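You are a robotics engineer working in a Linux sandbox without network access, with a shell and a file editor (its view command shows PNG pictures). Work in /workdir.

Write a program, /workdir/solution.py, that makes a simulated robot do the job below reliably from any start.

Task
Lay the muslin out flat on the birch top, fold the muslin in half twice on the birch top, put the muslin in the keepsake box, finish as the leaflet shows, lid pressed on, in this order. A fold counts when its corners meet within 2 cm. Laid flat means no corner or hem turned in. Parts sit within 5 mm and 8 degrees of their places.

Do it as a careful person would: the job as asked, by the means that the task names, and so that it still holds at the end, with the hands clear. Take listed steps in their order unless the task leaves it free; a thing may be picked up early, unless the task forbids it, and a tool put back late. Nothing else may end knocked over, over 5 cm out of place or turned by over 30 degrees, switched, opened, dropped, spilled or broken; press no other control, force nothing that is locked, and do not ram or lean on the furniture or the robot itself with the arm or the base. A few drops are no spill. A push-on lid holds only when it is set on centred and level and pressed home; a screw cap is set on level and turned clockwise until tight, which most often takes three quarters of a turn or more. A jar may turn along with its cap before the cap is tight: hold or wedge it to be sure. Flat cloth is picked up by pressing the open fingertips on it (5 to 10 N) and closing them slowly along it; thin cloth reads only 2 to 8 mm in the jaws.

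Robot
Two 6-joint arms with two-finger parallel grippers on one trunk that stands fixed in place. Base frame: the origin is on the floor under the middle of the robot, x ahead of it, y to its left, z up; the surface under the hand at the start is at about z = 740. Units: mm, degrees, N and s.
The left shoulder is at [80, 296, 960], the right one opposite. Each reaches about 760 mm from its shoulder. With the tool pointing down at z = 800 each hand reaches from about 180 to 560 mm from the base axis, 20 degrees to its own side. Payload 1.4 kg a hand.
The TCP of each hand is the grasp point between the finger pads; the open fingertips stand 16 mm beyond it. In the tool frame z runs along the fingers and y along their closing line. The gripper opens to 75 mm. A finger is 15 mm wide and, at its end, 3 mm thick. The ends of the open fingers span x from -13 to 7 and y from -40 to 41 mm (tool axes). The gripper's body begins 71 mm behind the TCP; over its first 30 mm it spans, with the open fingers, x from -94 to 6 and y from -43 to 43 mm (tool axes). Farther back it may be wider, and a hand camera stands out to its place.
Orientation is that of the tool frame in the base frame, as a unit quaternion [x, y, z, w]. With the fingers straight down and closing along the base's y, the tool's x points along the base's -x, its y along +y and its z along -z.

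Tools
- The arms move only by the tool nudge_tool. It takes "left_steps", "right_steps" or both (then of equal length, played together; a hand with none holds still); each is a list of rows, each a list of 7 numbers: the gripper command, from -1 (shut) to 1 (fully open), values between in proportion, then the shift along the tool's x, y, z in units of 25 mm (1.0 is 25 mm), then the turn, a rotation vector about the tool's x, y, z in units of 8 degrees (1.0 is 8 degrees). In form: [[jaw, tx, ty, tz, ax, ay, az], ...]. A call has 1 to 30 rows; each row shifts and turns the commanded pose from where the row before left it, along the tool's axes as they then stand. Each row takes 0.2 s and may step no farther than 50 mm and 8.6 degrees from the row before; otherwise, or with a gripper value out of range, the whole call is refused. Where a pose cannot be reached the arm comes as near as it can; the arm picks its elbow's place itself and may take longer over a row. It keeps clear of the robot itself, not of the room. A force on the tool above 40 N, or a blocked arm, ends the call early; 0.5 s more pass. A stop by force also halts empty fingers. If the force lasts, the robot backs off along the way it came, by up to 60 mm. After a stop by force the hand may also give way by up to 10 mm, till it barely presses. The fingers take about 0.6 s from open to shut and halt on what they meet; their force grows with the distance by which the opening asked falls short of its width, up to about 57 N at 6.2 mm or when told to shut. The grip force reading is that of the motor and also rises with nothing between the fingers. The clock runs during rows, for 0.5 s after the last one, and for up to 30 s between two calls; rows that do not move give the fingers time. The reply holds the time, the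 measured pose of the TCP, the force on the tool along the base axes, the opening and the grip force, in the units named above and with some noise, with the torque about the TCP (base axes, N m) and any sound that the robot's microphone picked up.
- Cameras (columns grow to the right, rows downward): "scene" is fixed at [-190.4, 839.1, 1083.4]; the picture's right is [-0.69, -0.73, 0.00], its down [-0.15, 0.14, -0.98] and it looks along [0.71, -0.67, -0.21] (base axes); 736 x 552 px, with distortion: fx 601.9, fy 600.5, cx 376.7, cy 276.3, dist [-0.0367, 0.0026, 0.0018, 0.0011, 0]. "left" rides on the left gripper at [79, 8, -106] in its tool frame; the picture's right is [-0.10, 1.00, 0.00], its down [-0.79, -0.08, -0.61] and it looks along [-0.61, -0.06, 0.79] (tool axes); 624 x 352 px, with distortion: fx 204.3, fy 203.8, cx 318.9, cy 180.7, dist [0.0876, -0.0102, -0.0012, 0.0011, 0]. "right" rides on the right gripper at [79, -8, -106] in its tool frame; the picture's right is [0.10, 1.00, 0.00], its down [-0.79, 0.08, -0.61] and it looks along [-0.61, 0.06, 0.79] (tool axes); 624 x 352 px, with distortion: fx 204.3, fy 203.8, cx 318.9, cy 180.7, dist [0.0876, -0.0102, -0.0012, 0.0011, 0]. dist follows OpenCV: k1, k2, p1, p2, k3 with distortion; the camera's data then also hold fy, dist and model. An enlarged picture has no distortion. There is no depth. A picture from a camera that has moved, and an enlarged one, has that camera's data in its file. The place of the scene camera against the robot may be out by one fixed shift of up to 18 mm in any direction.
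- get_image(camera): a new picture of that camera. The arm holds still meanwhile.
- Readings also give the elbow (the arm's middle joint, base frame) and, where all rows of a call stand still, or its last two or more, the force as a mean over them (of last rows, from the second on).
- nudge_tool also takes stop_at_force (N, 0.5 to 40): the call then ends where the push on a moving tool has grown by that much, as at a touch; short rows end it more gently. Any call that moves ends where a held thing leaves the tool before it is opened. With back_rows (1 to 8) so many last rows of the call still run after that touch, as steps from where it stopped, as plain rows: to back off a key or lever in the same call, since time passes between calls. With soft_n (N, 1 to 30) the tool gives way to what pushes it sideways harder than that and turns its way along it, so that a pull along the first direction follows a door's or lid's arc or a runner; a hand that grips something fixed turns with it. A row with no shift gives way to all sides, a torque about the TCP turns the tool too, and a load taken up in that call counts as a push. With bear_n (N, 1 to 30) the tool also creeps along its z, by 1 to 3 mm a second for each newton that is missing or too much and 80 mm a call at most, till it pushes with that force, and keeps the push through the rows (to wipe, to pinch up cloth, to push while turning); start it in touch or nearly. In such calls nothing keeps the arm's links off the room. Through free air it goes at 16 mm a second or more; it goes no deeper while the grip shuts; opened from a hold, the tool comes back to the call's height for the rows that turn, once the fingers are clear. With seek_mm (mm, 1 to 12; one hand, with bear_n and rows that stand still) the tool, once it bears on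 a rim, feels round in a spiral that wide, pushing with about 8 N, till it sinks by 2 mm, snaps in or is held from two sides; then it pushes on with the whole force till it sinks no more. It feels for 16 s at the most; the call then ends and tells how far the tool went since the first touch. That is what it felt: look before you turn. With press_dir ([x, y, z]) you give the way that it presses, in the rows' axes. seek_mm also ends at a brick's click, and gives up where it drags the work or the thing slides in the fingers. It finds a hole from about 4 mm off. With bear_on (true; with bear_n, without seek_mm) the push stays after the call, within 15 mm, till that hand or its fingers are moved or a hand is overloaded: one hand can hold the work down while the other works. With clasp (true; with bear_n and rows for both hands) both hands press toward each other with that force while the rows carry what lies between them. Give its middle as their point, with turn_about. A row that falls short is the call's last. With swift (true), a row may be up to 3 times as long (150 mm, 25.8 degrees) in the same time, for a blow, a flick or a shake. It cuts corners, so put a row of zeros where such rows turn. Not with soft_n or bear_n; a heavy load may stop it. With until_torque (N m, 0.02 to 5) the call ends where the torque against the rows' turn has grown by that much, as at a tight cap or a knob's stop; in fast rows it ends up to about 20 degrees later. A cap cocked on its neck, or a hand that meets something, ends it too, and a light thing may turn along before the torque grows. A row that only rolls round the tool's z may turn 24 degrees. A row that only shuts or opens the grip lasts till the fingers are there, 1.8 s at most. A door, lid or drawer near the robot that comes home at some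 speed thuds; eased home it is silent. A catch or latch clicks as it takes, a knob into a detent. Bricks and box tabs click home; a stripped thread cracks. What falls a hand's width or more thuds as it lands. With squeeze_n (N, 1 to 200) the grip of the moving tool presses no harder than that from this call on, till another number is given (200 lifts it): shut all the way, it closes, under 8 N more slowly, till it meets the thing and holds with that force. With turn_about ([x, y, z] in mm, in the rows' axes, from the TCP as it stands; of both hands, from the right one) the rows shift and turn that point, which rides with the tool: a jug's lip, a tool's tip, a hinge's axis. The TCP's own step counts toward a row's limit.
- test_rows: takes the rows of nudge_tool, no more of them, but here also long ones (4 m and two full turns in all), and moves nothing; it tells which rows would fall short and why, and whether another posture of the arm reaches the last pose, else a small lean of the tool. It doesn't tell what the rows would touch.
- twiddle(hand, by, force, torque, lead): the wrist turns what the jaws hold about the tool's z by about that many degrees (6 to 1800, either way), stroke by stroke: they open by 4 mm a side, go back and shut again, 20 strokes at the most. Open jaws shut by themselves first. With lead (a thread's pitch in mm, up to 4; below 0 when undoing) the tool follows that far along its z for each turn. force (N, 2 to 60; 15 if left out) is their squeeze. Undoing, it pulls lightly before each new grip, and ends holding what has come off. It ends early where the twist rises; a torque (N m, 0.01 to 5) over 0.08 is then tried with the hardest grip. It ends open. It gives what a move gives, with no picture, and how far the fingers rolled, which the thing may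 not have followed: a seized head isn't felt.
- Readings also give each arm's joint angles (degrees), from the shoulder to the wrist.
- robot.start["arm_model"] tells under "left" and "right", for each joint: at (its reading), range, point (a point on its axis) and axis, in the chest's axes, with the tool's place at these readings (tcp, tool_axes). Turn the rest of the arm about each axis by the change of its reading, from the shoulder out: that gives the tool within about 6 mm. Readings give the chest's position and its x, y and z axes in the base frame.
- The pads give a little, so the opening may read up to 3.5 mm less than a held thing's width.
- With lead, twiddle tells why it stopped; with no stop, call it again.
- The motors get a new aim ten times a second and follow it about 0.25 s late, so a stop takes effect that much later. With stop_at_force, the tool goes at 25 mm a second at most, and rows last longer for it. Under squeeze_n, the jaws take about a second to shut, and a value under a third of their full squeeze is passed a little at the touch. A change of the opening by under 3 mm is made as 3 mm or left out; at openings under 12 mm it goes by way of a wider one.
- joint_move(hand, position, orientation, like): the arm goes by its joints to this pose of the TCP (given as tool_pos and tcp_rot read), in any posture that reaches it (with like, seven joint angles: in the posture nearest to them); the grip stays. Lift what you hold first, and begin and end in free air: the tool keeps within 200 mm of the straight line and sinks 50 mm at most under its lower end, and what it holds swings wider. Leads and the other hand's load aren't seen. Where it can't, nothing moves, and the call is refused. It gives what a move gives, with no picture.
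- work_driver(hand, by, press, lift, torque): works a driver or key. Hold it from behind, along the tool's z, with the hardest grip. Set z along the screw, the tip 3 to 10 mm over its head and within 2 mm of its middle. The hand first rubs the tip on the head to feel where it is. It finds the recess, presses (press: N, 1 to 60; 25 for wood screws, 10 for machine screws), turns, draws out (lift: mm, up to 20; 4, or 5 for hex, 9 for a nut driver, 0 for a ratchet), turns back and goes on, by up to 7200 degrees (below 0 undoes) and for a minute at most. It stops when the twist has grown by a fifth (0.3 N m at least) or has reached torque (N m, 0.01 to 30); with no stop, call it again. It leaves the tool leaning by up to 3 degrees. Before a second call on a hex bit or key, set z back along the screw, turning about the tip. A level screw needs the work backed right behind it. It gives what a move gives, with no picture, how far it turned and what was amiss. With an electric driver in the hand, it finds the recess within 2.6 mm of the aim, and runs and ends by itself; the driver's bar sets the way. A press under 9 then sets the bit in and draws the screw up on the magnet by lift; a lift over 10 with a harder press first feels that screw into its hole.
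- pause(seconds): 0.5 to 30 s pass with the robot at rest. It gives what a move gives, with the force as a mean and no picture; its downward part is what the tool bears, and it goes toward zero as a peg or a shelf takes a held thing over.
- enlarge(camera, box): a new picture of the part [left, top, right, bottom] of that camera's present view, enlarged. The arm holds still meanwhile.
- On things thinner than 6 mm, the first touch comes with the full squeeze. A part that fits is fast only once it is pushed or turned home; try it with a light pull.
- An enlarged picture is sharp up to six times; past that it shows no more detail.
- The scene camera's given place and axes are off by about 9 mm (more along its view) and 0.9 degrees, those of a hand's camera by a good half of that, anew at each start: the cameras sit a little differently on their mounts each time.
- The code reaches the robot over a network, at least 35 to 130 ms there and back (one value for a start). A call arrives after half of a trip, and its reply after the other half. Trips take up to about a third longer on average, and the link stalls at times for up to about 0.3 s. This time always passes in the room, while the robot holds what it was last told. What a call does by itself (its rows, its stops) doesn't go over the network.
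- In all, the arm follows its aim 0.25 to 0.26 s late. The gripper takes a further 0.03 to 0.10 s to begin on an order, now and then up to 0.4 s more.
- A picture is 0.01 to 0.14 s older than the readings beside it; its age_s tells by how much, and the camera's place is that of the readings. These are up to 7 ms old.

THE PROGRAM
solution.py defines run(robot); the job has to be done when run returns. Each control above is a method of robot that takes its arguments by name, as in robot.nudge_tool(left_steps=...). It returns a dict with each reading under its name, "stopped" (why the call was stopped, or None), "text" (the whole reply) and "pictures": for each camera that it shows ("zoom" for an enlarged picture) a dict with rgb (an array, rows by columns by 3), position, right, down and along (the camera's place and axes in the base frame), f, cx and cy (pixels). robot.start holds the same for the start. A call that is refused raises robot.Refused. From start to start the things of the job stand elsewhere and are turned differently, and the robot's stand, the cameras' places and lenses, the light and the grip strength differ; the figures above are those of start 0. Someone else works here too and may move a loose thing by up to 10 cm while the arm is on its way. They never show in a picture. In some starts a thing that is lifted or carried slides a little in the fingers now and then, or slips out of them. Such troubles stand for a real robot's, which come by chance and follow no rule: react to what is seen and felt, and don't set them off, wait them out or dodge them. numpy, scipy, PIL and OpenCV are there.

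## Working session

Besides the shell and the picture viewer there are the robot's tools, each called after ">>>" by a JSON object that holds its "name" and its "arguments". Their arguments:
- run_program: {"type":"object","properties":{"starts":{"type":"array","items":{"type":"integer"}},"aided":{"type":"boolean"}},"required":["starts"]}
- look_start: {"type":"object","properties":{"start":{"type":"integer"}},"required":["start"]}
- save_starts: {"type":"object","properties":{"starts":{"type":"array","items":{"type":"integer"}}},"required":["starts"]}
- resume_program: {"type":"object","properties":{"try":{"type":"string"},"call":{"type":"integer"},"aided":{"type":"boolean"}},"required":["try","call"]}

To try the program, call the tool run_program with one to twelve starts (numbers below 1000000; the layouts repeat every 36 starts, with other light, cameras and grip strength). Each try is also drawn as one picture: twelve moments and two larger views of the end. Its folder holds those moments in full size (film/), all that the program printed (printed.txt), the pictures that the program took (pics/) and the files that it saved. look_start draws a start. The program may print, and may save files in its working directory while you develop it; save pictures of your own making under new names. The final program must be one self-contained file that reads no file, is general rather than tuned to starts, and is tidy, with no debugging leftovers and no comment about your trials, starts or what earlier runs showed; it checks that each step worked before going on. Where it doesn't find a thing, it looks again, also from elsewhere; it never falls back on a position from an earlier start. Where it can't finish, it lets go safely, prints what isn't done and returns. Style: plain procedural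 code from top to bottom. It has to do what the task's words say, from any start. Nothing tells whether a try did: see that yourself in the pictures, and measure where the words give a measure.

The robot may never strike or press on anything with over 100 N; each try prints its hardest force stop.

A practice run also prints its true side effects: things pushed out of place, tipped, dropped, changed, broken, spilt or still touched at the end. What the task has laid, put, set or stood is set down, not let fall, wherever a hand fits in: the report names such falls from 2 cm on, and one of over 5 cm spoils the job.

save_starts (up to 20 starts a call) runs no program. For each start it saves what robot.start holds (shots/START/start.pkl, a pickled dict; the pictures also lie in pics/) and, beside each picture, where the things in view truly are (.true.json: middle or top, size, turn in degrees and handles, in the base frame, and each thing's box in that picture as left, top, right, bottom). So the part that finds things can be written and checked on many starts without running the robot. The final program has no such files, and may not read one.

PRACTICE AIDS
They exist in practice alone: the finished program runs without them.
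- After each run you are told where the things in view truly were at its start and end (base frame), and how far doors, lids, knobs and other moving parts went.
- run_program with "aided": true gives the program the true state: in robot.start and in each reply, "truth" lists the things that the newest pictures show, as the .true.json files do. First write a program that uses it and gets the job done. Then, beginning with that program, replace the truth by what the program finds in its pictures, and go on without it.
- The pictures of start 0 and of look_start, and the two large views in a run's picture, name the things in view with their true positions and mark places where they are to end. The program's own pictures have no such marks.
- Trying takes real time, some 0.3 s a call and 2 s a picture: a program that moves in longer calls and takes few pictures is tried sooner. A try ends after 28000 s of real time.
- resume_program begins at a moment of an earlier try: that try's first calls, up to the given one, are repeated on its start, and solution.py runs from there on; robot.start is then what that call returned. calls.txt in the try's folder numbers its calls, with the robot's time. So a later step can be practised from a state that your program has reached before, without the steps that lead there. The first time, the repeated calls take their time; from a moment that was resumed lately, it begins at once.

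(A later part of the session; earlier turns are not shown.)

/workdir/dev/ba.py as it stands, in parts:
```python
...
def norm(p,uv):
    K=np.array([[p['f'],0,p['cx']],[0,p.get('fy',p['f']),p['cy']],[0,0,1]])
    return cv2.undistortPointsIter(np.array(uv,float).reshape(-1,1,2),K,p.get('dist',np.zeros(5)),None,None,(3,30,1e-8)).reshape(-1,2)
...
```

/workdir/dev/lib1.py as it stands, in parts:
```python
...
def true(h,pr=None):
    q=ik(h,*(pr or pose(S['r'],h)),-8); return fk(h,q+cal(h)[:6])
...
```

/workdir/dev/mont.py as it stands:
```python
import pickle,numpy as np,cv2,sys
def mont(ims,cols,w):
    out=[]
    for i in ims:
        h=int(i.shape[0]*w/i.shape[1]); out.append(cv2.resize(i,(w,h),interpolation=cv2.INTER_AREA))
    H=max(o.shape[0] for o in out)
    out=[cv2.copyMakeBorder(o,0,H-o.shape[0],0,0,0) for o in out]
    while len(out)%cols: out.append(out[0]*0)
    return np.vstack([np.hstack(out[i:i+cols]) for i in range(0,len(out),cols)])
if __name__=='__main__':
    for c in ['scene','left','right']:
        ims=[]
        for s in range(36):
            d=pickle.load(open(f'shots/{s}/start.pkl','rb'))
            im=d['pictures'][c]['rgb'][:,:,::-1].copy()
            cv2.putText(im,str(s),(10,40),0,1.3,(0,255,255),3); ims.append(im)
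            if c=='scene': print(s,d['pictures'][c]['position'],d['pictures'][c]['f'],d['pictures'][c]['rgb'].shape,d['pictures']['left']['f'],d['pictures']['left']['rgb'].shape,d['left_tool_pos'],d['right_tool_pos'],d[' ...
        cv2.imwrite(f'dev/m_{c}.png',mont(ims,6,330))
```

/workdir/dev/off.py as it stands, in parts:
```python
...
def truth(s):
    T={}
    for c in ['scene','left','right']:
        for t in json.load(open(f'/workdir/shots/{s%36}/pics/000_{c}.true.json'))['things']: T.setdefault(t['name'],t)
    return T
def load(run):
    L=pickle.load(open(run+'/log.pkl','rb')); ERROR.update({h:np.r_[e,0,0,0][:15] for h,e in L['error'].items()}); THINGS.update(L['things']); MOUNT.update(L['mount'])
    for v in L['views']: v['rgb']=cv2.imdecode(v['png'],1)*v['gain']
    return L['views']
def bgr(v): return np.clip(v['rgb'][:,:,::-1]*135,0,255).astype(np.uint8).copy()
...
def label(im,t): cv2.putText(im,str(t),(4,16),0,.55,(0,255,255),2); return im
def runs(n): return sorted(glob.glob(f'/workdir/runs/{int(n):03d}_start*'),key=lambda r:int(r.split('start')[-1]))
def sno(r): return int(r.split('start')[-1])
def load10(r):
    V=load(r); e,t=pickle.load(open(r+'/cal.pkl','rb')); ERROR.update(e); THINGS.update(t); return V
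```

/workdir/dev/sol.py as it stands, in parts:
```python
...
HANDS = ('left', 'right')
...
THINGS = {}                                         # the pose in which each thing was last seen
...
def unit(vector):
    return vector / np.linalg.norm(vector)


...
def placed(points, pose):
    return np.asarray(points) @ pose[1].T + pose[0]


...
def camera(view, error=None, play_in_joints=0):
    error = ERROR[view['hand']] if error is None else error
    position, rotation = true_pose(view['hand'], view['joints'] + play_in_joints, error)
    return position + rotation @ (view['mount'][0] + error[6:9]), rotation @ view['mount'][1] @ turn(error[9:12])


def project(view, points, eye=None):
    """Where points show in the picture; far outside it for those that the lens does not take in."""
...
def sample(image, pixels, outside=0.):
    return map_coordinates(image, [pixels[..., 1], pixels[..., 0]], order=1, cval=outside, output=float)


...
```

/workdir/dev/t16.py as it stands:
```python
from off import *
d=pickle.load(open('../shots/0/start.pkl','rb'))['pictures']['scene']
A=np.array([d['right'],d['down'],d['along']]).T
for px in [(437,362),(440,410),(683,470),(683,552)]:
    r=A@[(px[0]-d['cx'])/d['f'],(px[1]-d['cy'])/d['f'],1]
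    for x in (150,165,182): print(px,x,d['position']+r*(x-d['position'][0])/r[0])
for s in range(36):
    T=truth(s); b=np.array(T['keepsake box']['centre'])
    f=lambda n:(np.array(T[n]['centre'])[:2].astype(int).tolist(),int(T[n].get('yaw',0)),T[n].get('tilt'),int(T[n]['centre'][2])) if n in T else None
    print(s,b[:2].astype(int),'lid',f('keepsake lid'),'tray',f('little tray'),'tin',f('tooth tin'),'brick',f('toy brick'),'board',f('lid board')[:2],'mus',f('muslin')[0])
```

View /workdir/start0/pics/000_scene.png

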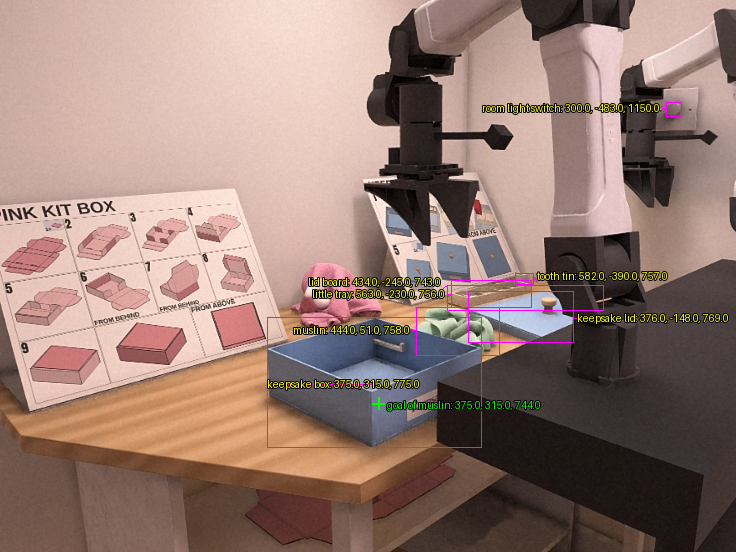

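```bash
cd /workdir
cd dev; cat > t40.py <<'E'
from off import *
ims=[]
for r in runs(10)[:12:2]:
    V=load10(r)
    for k in (16,18): ims.append(label(bgr(V[k]),f'{sno(r)} {k} {camera(V[k])[0].round()}'))
cv2.imwrite('a.png',mont(ims,3,465))
print([sno(r) for r in runs(10)], len(V))
E
python3 t40.py; python3 t16.py | head -40; python3 -c "
import json
for t in json.load(open('/workdir/shots/0/pics/000_right.true.json'))['things']: print(t)"
```

```text
[0, 5, 8, 12, 15, 17, 22, 24, 26, 31, 33, 34] 23
(437, 362) 150 [150.  440.5 892.4]
(437, 362) 165 [165. 423. 884.]
(437, 362) 182 [182.  403.1 874.5]
(440, 410) 150 [150.  434.7 843.6]
(440, 410) 165 [165.  416.9 833. ]
(440, 410) 182 [182.  396.7 821. ]
(683, 470) 150 [ 150.  -250.9  511.1]
(683, 470) 165 [ 165.  -299.   485.9]
(683, 470) 182 [ 182.  -353.4  457.3]
(683, 552) 150 [ 150.  -305.3  314.4]
(683, 552) 165 [ 165.  -355.7  280.5]
(683, 552) 182 [ 182.  -412.9  242.1]
0 [375 315] lid ([376, -148], -102, 2, 769) tray ([563, -230], -98, 0, 756) tin ([582, -390], 61, 16, 757) brick ([463, -378], -91, 0, 758) board ([434, -245], -98) mus [444, 51]
1 [375 315] lid ([345, -224], -7, 0, 769) tray ([573, -213], -110, 0, 756) tin ([591, -372], -119, 0, 758) brick ([407, -381], 104, 0, 758) board ([435, -260], -91) mus [498, 35]
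2 [375 315] lid ([348, -226], 95, 2, 769) tray ([561, -171], -114, 0, 756) tin ([568, -422], 80, 12, 756) brick ([460, -394], -90, 0, 758) board ([440, -275], -90) mus [455, 46]
3 [375 315] lid ([381, -191], -14, 0, 769) tray ([563, -213], -88, 0, 756) tin ([542, -375], -169, 0, 758) brick ([612, -378], 0, 17, 755) board ([438, -248], -88) mus [482, 32]
4 [375 315] lid ([405, -198], 16, 0, 769) tray ([588, -254], -96, 0, 756) tin ([528, -412], -38, 0, 758) brick ([424, -370], 82, 0, 758) board ([460, -272], -96) mus [514, 34]
5 [375 215] lid ([389, -266], 14, 2, 769) tray ([582, -334], -92, 0, 756) tin ([530, -485], 79, 0, 758) brick ([609, -488], 168, 0, 758) board ([455, -361], -92) mus [499, -53]
6 [375 315] lid ([400, -223], -84, 0, 769) tray ([572, -196], -84, 0, 756) tin ([584, -338], -84, 0, 758) brick ([520, -377], -95, 18, 757) board ([451, -242], -84) mus [468, 30]
7 [375 215] lid ([383, -271], 11, 2, 769) tray ([584, -333], -93, 0, 756) tin ([572, -475], -93, 0, 758) brick ([423, -502], 139, 10, 756) board ([456, -358], -93) mus [476, -52]
8 [375 315] lid ([413, -205], 0, 0, 769) tray ([590, -187], 88, 0, 756) tin ([554, -401], -119, 0, 758) brick ([599, -337], -117, 0, 758) board ([461, -268], -91) mus [442, 42]
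9 [375 315] lid ([392, -177], -7, 2, 768) tray ([575, -263], -92, 0, 756) tin ([566, -405], -92, 0, 758) brick ([374, -385], -169, 0, 758) board ([448, -290], -92) mus [491, 53]
10 [375 315] lid ([418, -239], -86, 0, 769) tray ([591, -220], -86, 0, 756) tin ([588, -398], -64, 13, 756) brick ([497, -404], 149, 10, 756) board ([468, -260], -86) mus [463, 54]
11 [375 315] lid ([392, -250], -90, 0, 769) tray ([566, -243], -90, 0, 756) tin ([609, -409], 171, 13, 757) brick ([493, -388], 83, 0, 758) board ([440, -275], -90) mus [515, 37]
12 [375 315] lid ([403, -177], -72, 0, 769) tray ([580, -253], -91, 0, 756) tin ([574, -395], -91, 0, 758) brick ([472, -402], -91, 0, 758) board ([454, -283], -91) mus [470, 42]
13 [375 315] lid ([415, -204], 13, 0, 769) tray ([591, -236], -92, 0, 756) tin ([558, -413], 14, 12, 756) brick ([388, -386], -66, 0, 758) board ([465, -265], -92) mus [485, 45]
14 [375 315] lid ([403, -262], -82, 0, 769) tray ([569, -147], -75, 0, 756) tin ([608, -354], 148, 0, 758) brick ([514, -395], -2, 0, 758) board ([454, -280], -82) mus [432, 45]
15 [325 315] lid ([344, -251], -87, 0, 769) tray ([532, -231], 86, 0, 756) tin ([491, -408], -28, 19, 758) brick ([400, -401], -76, 0, 758) board ([393, -274], -87) mus [418, 49]
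16 [375 315] lid ([357, -167], -3, 2, 768) tray ([570, -246], -92, 0, 756) tin ([539, -412], -157, 0, 758) brick ([356, -399], 177, 0, 758) board ([443, -275], -92) mus [489, 46]
17 [325 315] lid ([311, -178], -174, 2, 769) tray ([510, -227], -88, 0, 756) tin ([531, -374], -132, 0, 758) brick ([408, -381], -88, 0, 758) board ([385, -262], -88) mus [408, 51]
18 [375 315] lid ([360, -184], 102, 2, 768) tray ([566, -243], -90, 0, 756) tin ([599, -416], -138, 16, 757) brick ([409, -375], -123, 0, 758) board ([440, -275], -90) mus [524, 38]
19 [375 315] lid ([369, -249], 91, 2, 769) tray ([587, -187], -80, 0, 756) tin ([457, -418], -97, 0, 758) brick ([364, -399], 96, 0, 758) board ([448, -290], -93) mus [505, 48]
20 [375 315] lid ([369, -237], 178, 2, 769) tray ([567, -246], -92, 0, 756) tin ([587, -393], 137, 0, 758) brick ([441, -396], -103, 0, 758) board ([440, -274], -92) mus [440, 43]
21 [375 315] lid ([401, -205], -87, 0, 769) tray ([582, -219], -85, 0, 756) tin ([404, -397], -92, 0, 758) brick ([530, -366], 89, 0, 758) board ([459, -261], -85) mus [438, 39]
22 [375 315] lid ([369, -190], -80, 2, 768) tray ([582, -243], -89, 0, 756) tin ([545, -422], -76, 12, 756) brick ([389, -373], -166, 0, 758) board ([456, -277], -89) mus [480, 44]
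23 [375 315] lid ([371, -279], -82, 0, 769) tray ([560, -224], -92, 0, 756) tin ([559, -388], -82, 0, 758) brick ([362, -454], 43, 10, 756) board ([422, -297], -82) mus [514, 36]
24 [375 215] lid ([394, -347], -98, 0, 769) tray ([568, -363], -98, 0, 756) tin ([547, -517], -102, 0, 758) brick ([487, -509], 159, 0, 758) board ([438, -378], -98) mus [409, -50]
25 [375 315] lid ([412, -237], -84, 0, 769) tray ([584, -210], -84, 0, 756) tin ([569, -388], -112, 14, 757) brick ([438, -394], 26, 0, 758) board ([462, -256], -84) mus [497, 37]
26 [375 315] lid ([388, -153], 66, 0, 769) tray ([599, -212], 87, 9, 755) tin ([599, -374], -76, 15, 757) brick ([502, -390], -15, 0, 758) board ([433, -262], -90) mus [486, 31]
27 [375 315] lid ([412, -247], 180, 0, 769) tray ([572, -251], -93, 0, 756) tin ([546, -416], 165, 0, 758) brick ([404, -388], -97, 0, 758) board ([445, -277], -93) mus [401, 58]
{'name': 'muslin', 'centre': [444.0, 51.0, 758.0], 'corners': [[455.0, 136.0, 743.0], [354.0, 88.0, 747.0], [417.0, -8.0, 752.0], [508.0, -1.0, 742.0]], 'top_z': 792.0, 'own_corners': [[354.0, 88.0, 747.0], [394.0, 5.0, 741.0], [508.0, -1.0, 742.0], [453.0, 124.0, 741.0]], 'lies_open': 0.21, 'box': [482, 156, 591, 231]}
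{'name': 'birch top', 'top': [536.0, -5.0, 740.0], 'size': [970.0, 612.0], 'yaw': -90.0}
{'name': 'keepsake box inside', 'top': [375.0, 315.0, 744.0], 'size': [200.0, 200.0], 'yaw': -90.0}
{'name': 'little tray', 'centre': [563.0, -230.0, 756.0], 'size': [199.0, 56.0, 20.0], 'yaw': -98.0, 'tilt': 0, 'foot_top_z': [746.0, 766.0], 'box': [333, 211, 425, 238]}
{'name': 'tooth tin', 'centre': [582.0, -390.0, 757.0], 'size': [41.0, 41.0, 25.0], 'yaw': 61.0, 'tilt': 16, 'foot_top_z': [738.0, 777.0], 'box': [299, 223, 317, 240]}
{'name': 'toy brick', 'centre': [463.0, -378.0, 758.0], 'size': [25.0, 45.0, 24.0], 'yaw': -91.0, 'tilt': 0, 'foot_top_z': [746.0, 770.0], 'box': [312, 180, 328, 205]}
{'name': 'keepsake lid', 'centre': [376.0, -148.0, 769.0], 'size': [216.0, 216.0, 47.0], 'yaw': -102.0, 'tilt': 2, 'foot_top_z': [740.0, 797.0], 'box': [373, 72, 565, 219]}
{'name': 'room light switch', 'centre': [300.0, -483.0, 1150.0], 'handles': [[300.0, -478.0, 1150.0]], 'moves': 'slides', 'axis': [0.0, -1.0, 0.0], 'now': -0.0, 'shut_open': [0.0, 4.0]}
{'name': 'keepsake box', 'centre': [375.0, 315.0, 775.0], 'size': [208.0, 208.0, 70.0], 'yaw': -90.0, 'tilt': 0, 'foot_top_z': [740.0, 810.0], 'box': [590, 143, 672, 238]}
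{'name': 'lid board', 'centre': [434.0, -245.0, 743.0], 'size': [270.0, 320.0, 6.0], 'yaw': -98.0, 'tilt': 0, 'foot_top_z': [740.0, 746.0], 'box': [305, 76, 433, 230]}
```

View /workdir/dev/a.png

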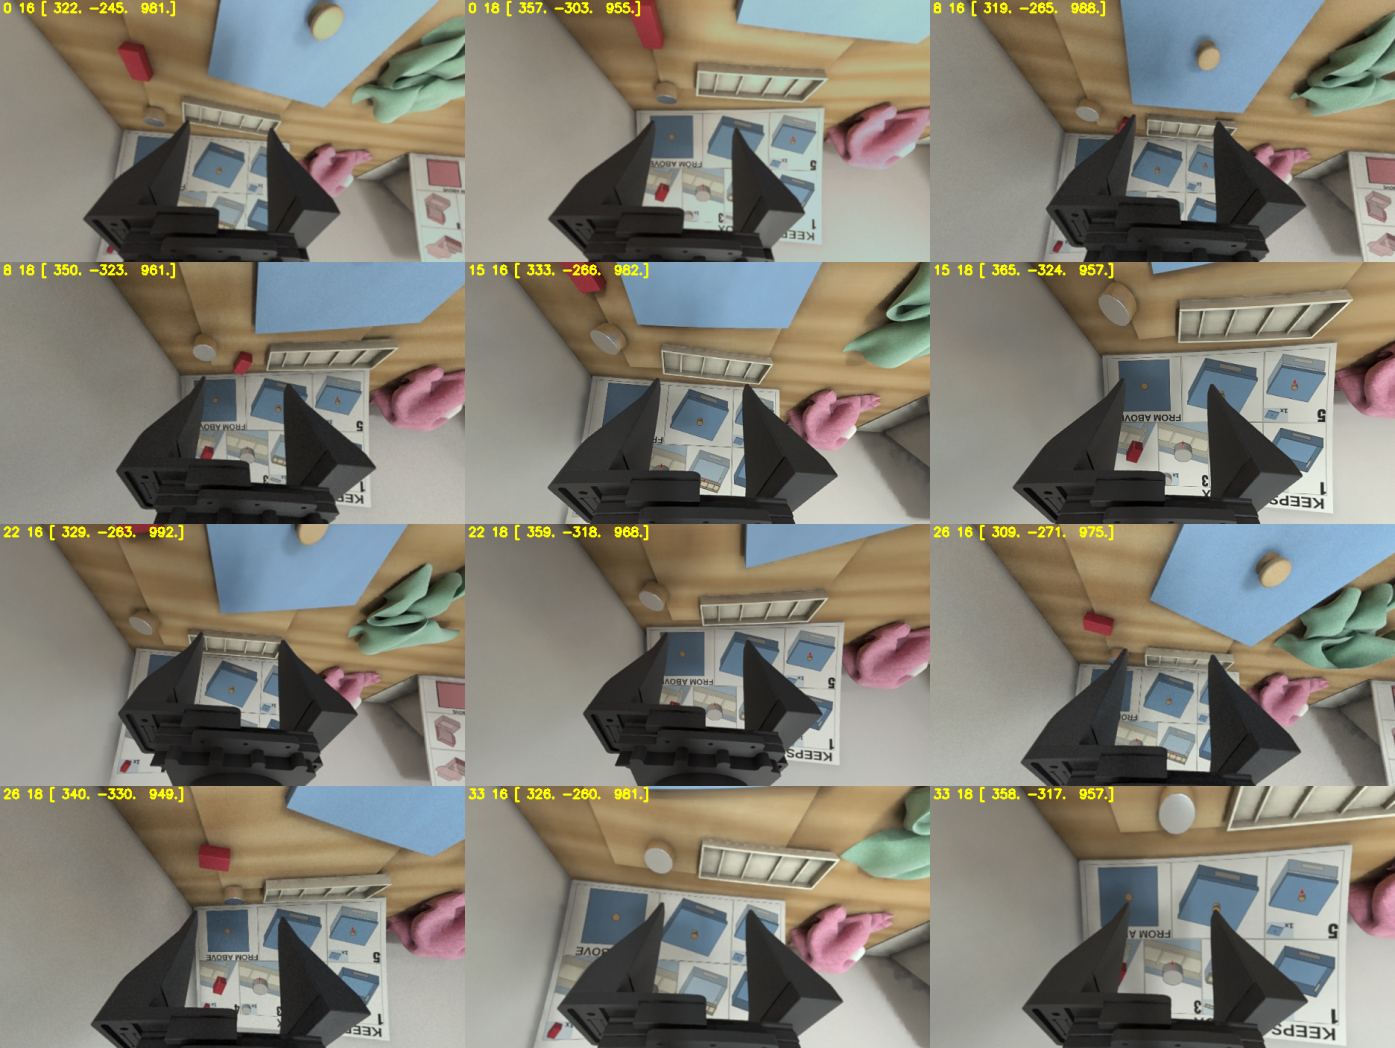

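```bash
cd /workdir/dev; cat > t41.py <<'E'
from off import *
for r in runs(10)[:12:2]:
    V=load10(r); b=THINGS['box'][0]; best=[]
    ys,zs=np.meshgrid(np.arange(-740,-480,2.)+b[1],np.arange(5,110,2.))
    for x0 in range(255,320,3):
        for ph in range(0,50,2):
            P=np.dstack([b[0]+x0+zs*np.tan(np.radians(ph)),ys,740+zs]); A=[sample(V[k]['rgb'][...,0],project(V[k],P)) for k in (16,17,18,19,20)]
            sc=[]
            for i in range(5):
                for j in range(i):
                    m=(A[i]>.4)&(A[j]>.4)
                    if m.sum()>800: sc.append(np.corrcoef(A[i][m],A[j][m])[0,1])
            best.append((np.mean(sc) if sc else 0,x0,ph))
    print(sno(r),[tuple(np.round(x,2)) for x in sorted(best)[-2:]])
    T=truth(sno(r)); v=V[18]
    for n,dz in (('little tray',10),('tooth tin',12),('toy brick',12)):
        if n in T:
            p=np.array(T[n]['centre'])+[0,0,dz]; c=np.array([sample(v['rgb'][...,i],project(v,p[None]))[0] for i in range(3)])+.03; print('   ',n,np.round(c*100),np.round(100*np.log(c[[0,2]]/c[1])),end='')
    print()
E
python3 t41.py
```

```text
0 [(np.float64(0.91), np.float64(285.0), np.float64(28.0)), (np.float64(0.91), np.float64(282.0), np.float64(30.0))]
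    little tray [138. 135. 120.] [  2. -12.]    tooth tin [69. 72. 74.] [-4.  3.]    toy brick [108.  41.  45.] [96.  9.]
8 [(np.float64(0.87), np.float64(273.0), np.float64(32.0)), (np.float64(0.87), np.float64(276.0), np.float64(30.0))]
    little tray [105. 103.  93.] [  2. -11.]    tooth tin [102. 100.  95.] [ 2. -5.]    toy brick [110.  43.  48.] [95. 13.]
15 [(np.float64(0.9), np.float64(279.0), np.float64(32.0)), (np.float64(0.9), np.float64(285.0), np.float64(28.0))]
    little tray [125. 125. 112.] [  0. -11.]    tooth tin [100.  95.  87.] [ 5. -9.]    toy brick [3. 3. 3.] [0. 0.]
22 [(np.float64(0.89), np.float64(270.0), np.float64(28.0)), (np.float64(0.89), np.float64(267.0), np.float64(30.0))]
    little tray [121. 118. 105.] [  2. -12.]    tooth tin [100.  95.  88.] [ 5. -8.]    toy brick [3. 3. 3.] [0. 0.]
26 [(np.float64(0.91), np.float64(285.0), np.float64(26.0)), (np.float64(0.91), np.float64(276.0), np.float64(32.0))]
    little tray [78. 77. 67.] [  1. -14.]    tooth tin [55. 62. 69.] [-13.  10.]    toy brick [109.  42.  47.] [95. 12.]
33 [(np.float64(0.85), np.float64(273.0), np.float64(24.0)), (np.float64(0.85), np.float64(264.0), np.float64(32.0))]
    little tray [135. 136. 123.] [ -0. -10.]    tooth tin [129. 130. 124.] [-1. -4.]    toy brick [3. 3. 3.] [0. 0.]
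```

```bash
cd /workdir/dev; cat > t42.py <<'E'
from off import *
ims=[]
best=[]
for s in range(36):
    S=pickle.load(open(f'../shots/{s}/start.pkl','rb')); p=S['pictures']['scene']
    for h in HANDS:
        tp=np.array(S[h+'_tool_pos']); d=tp-np.array(p['position']); best.append((np.linalg.norm(d)/abs(unit(d)[1])**3,s,h))
for _,s,h in sorted(best)[:14]:
    S=pickle.load(open(f'../shots/{s}/start.pkl','rb')); p=S['pictures']['scene']
    v=dict(focal=np.array([p['f'],p.get('fy',p['f'])]),centre=np.array([p['cx'],p['cy']]),dist=np.array(p.get('dist',np.zeros(5))))
    eye=np.array(p['position']),np.array([p['right'],p['down'],p['along']]).T
    pose=np.array(S[h+'_tool_pos']),Rotation.from_quat(S[h+'_tcp_rot']).as_matrix()
    xs,zs=np.meshgrid(np.arange(-110,40,.4),np.arange(-110,40,.4)); y=40*np.sign(eye[0][1]-pose[0][1])
    u=project(v,placed(np.dstack([xs,xs*0+y,zs]),pose),eye).astype(np.float32)
    if u.min()<0 or u[...,0].max()>p['rgb'].shape[1] or u[...,1].max()>p['rgb'].shape[0]: continue
    im=cv2.remap(p['rgb'][:,:,::-1].copy(),u[...,0],u[...,1],cv2.INTER_CUBIC); im=(255*(im/255.)**.55).astype(np.uint8)
    for g in range(-100,40,20):
        k=int((g+110)/.4); im[k,::3]=(0,255,255) if g else (0,0,255); im[::3,k]=(0,255,255) if g else (0,0,255)
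    ims.append(label(im,f'{s} {h}'))
cv2.imwrite('a.png',mont(ims[:3],3,375))
E
python3 t42.py
```

```text
(no output)
```

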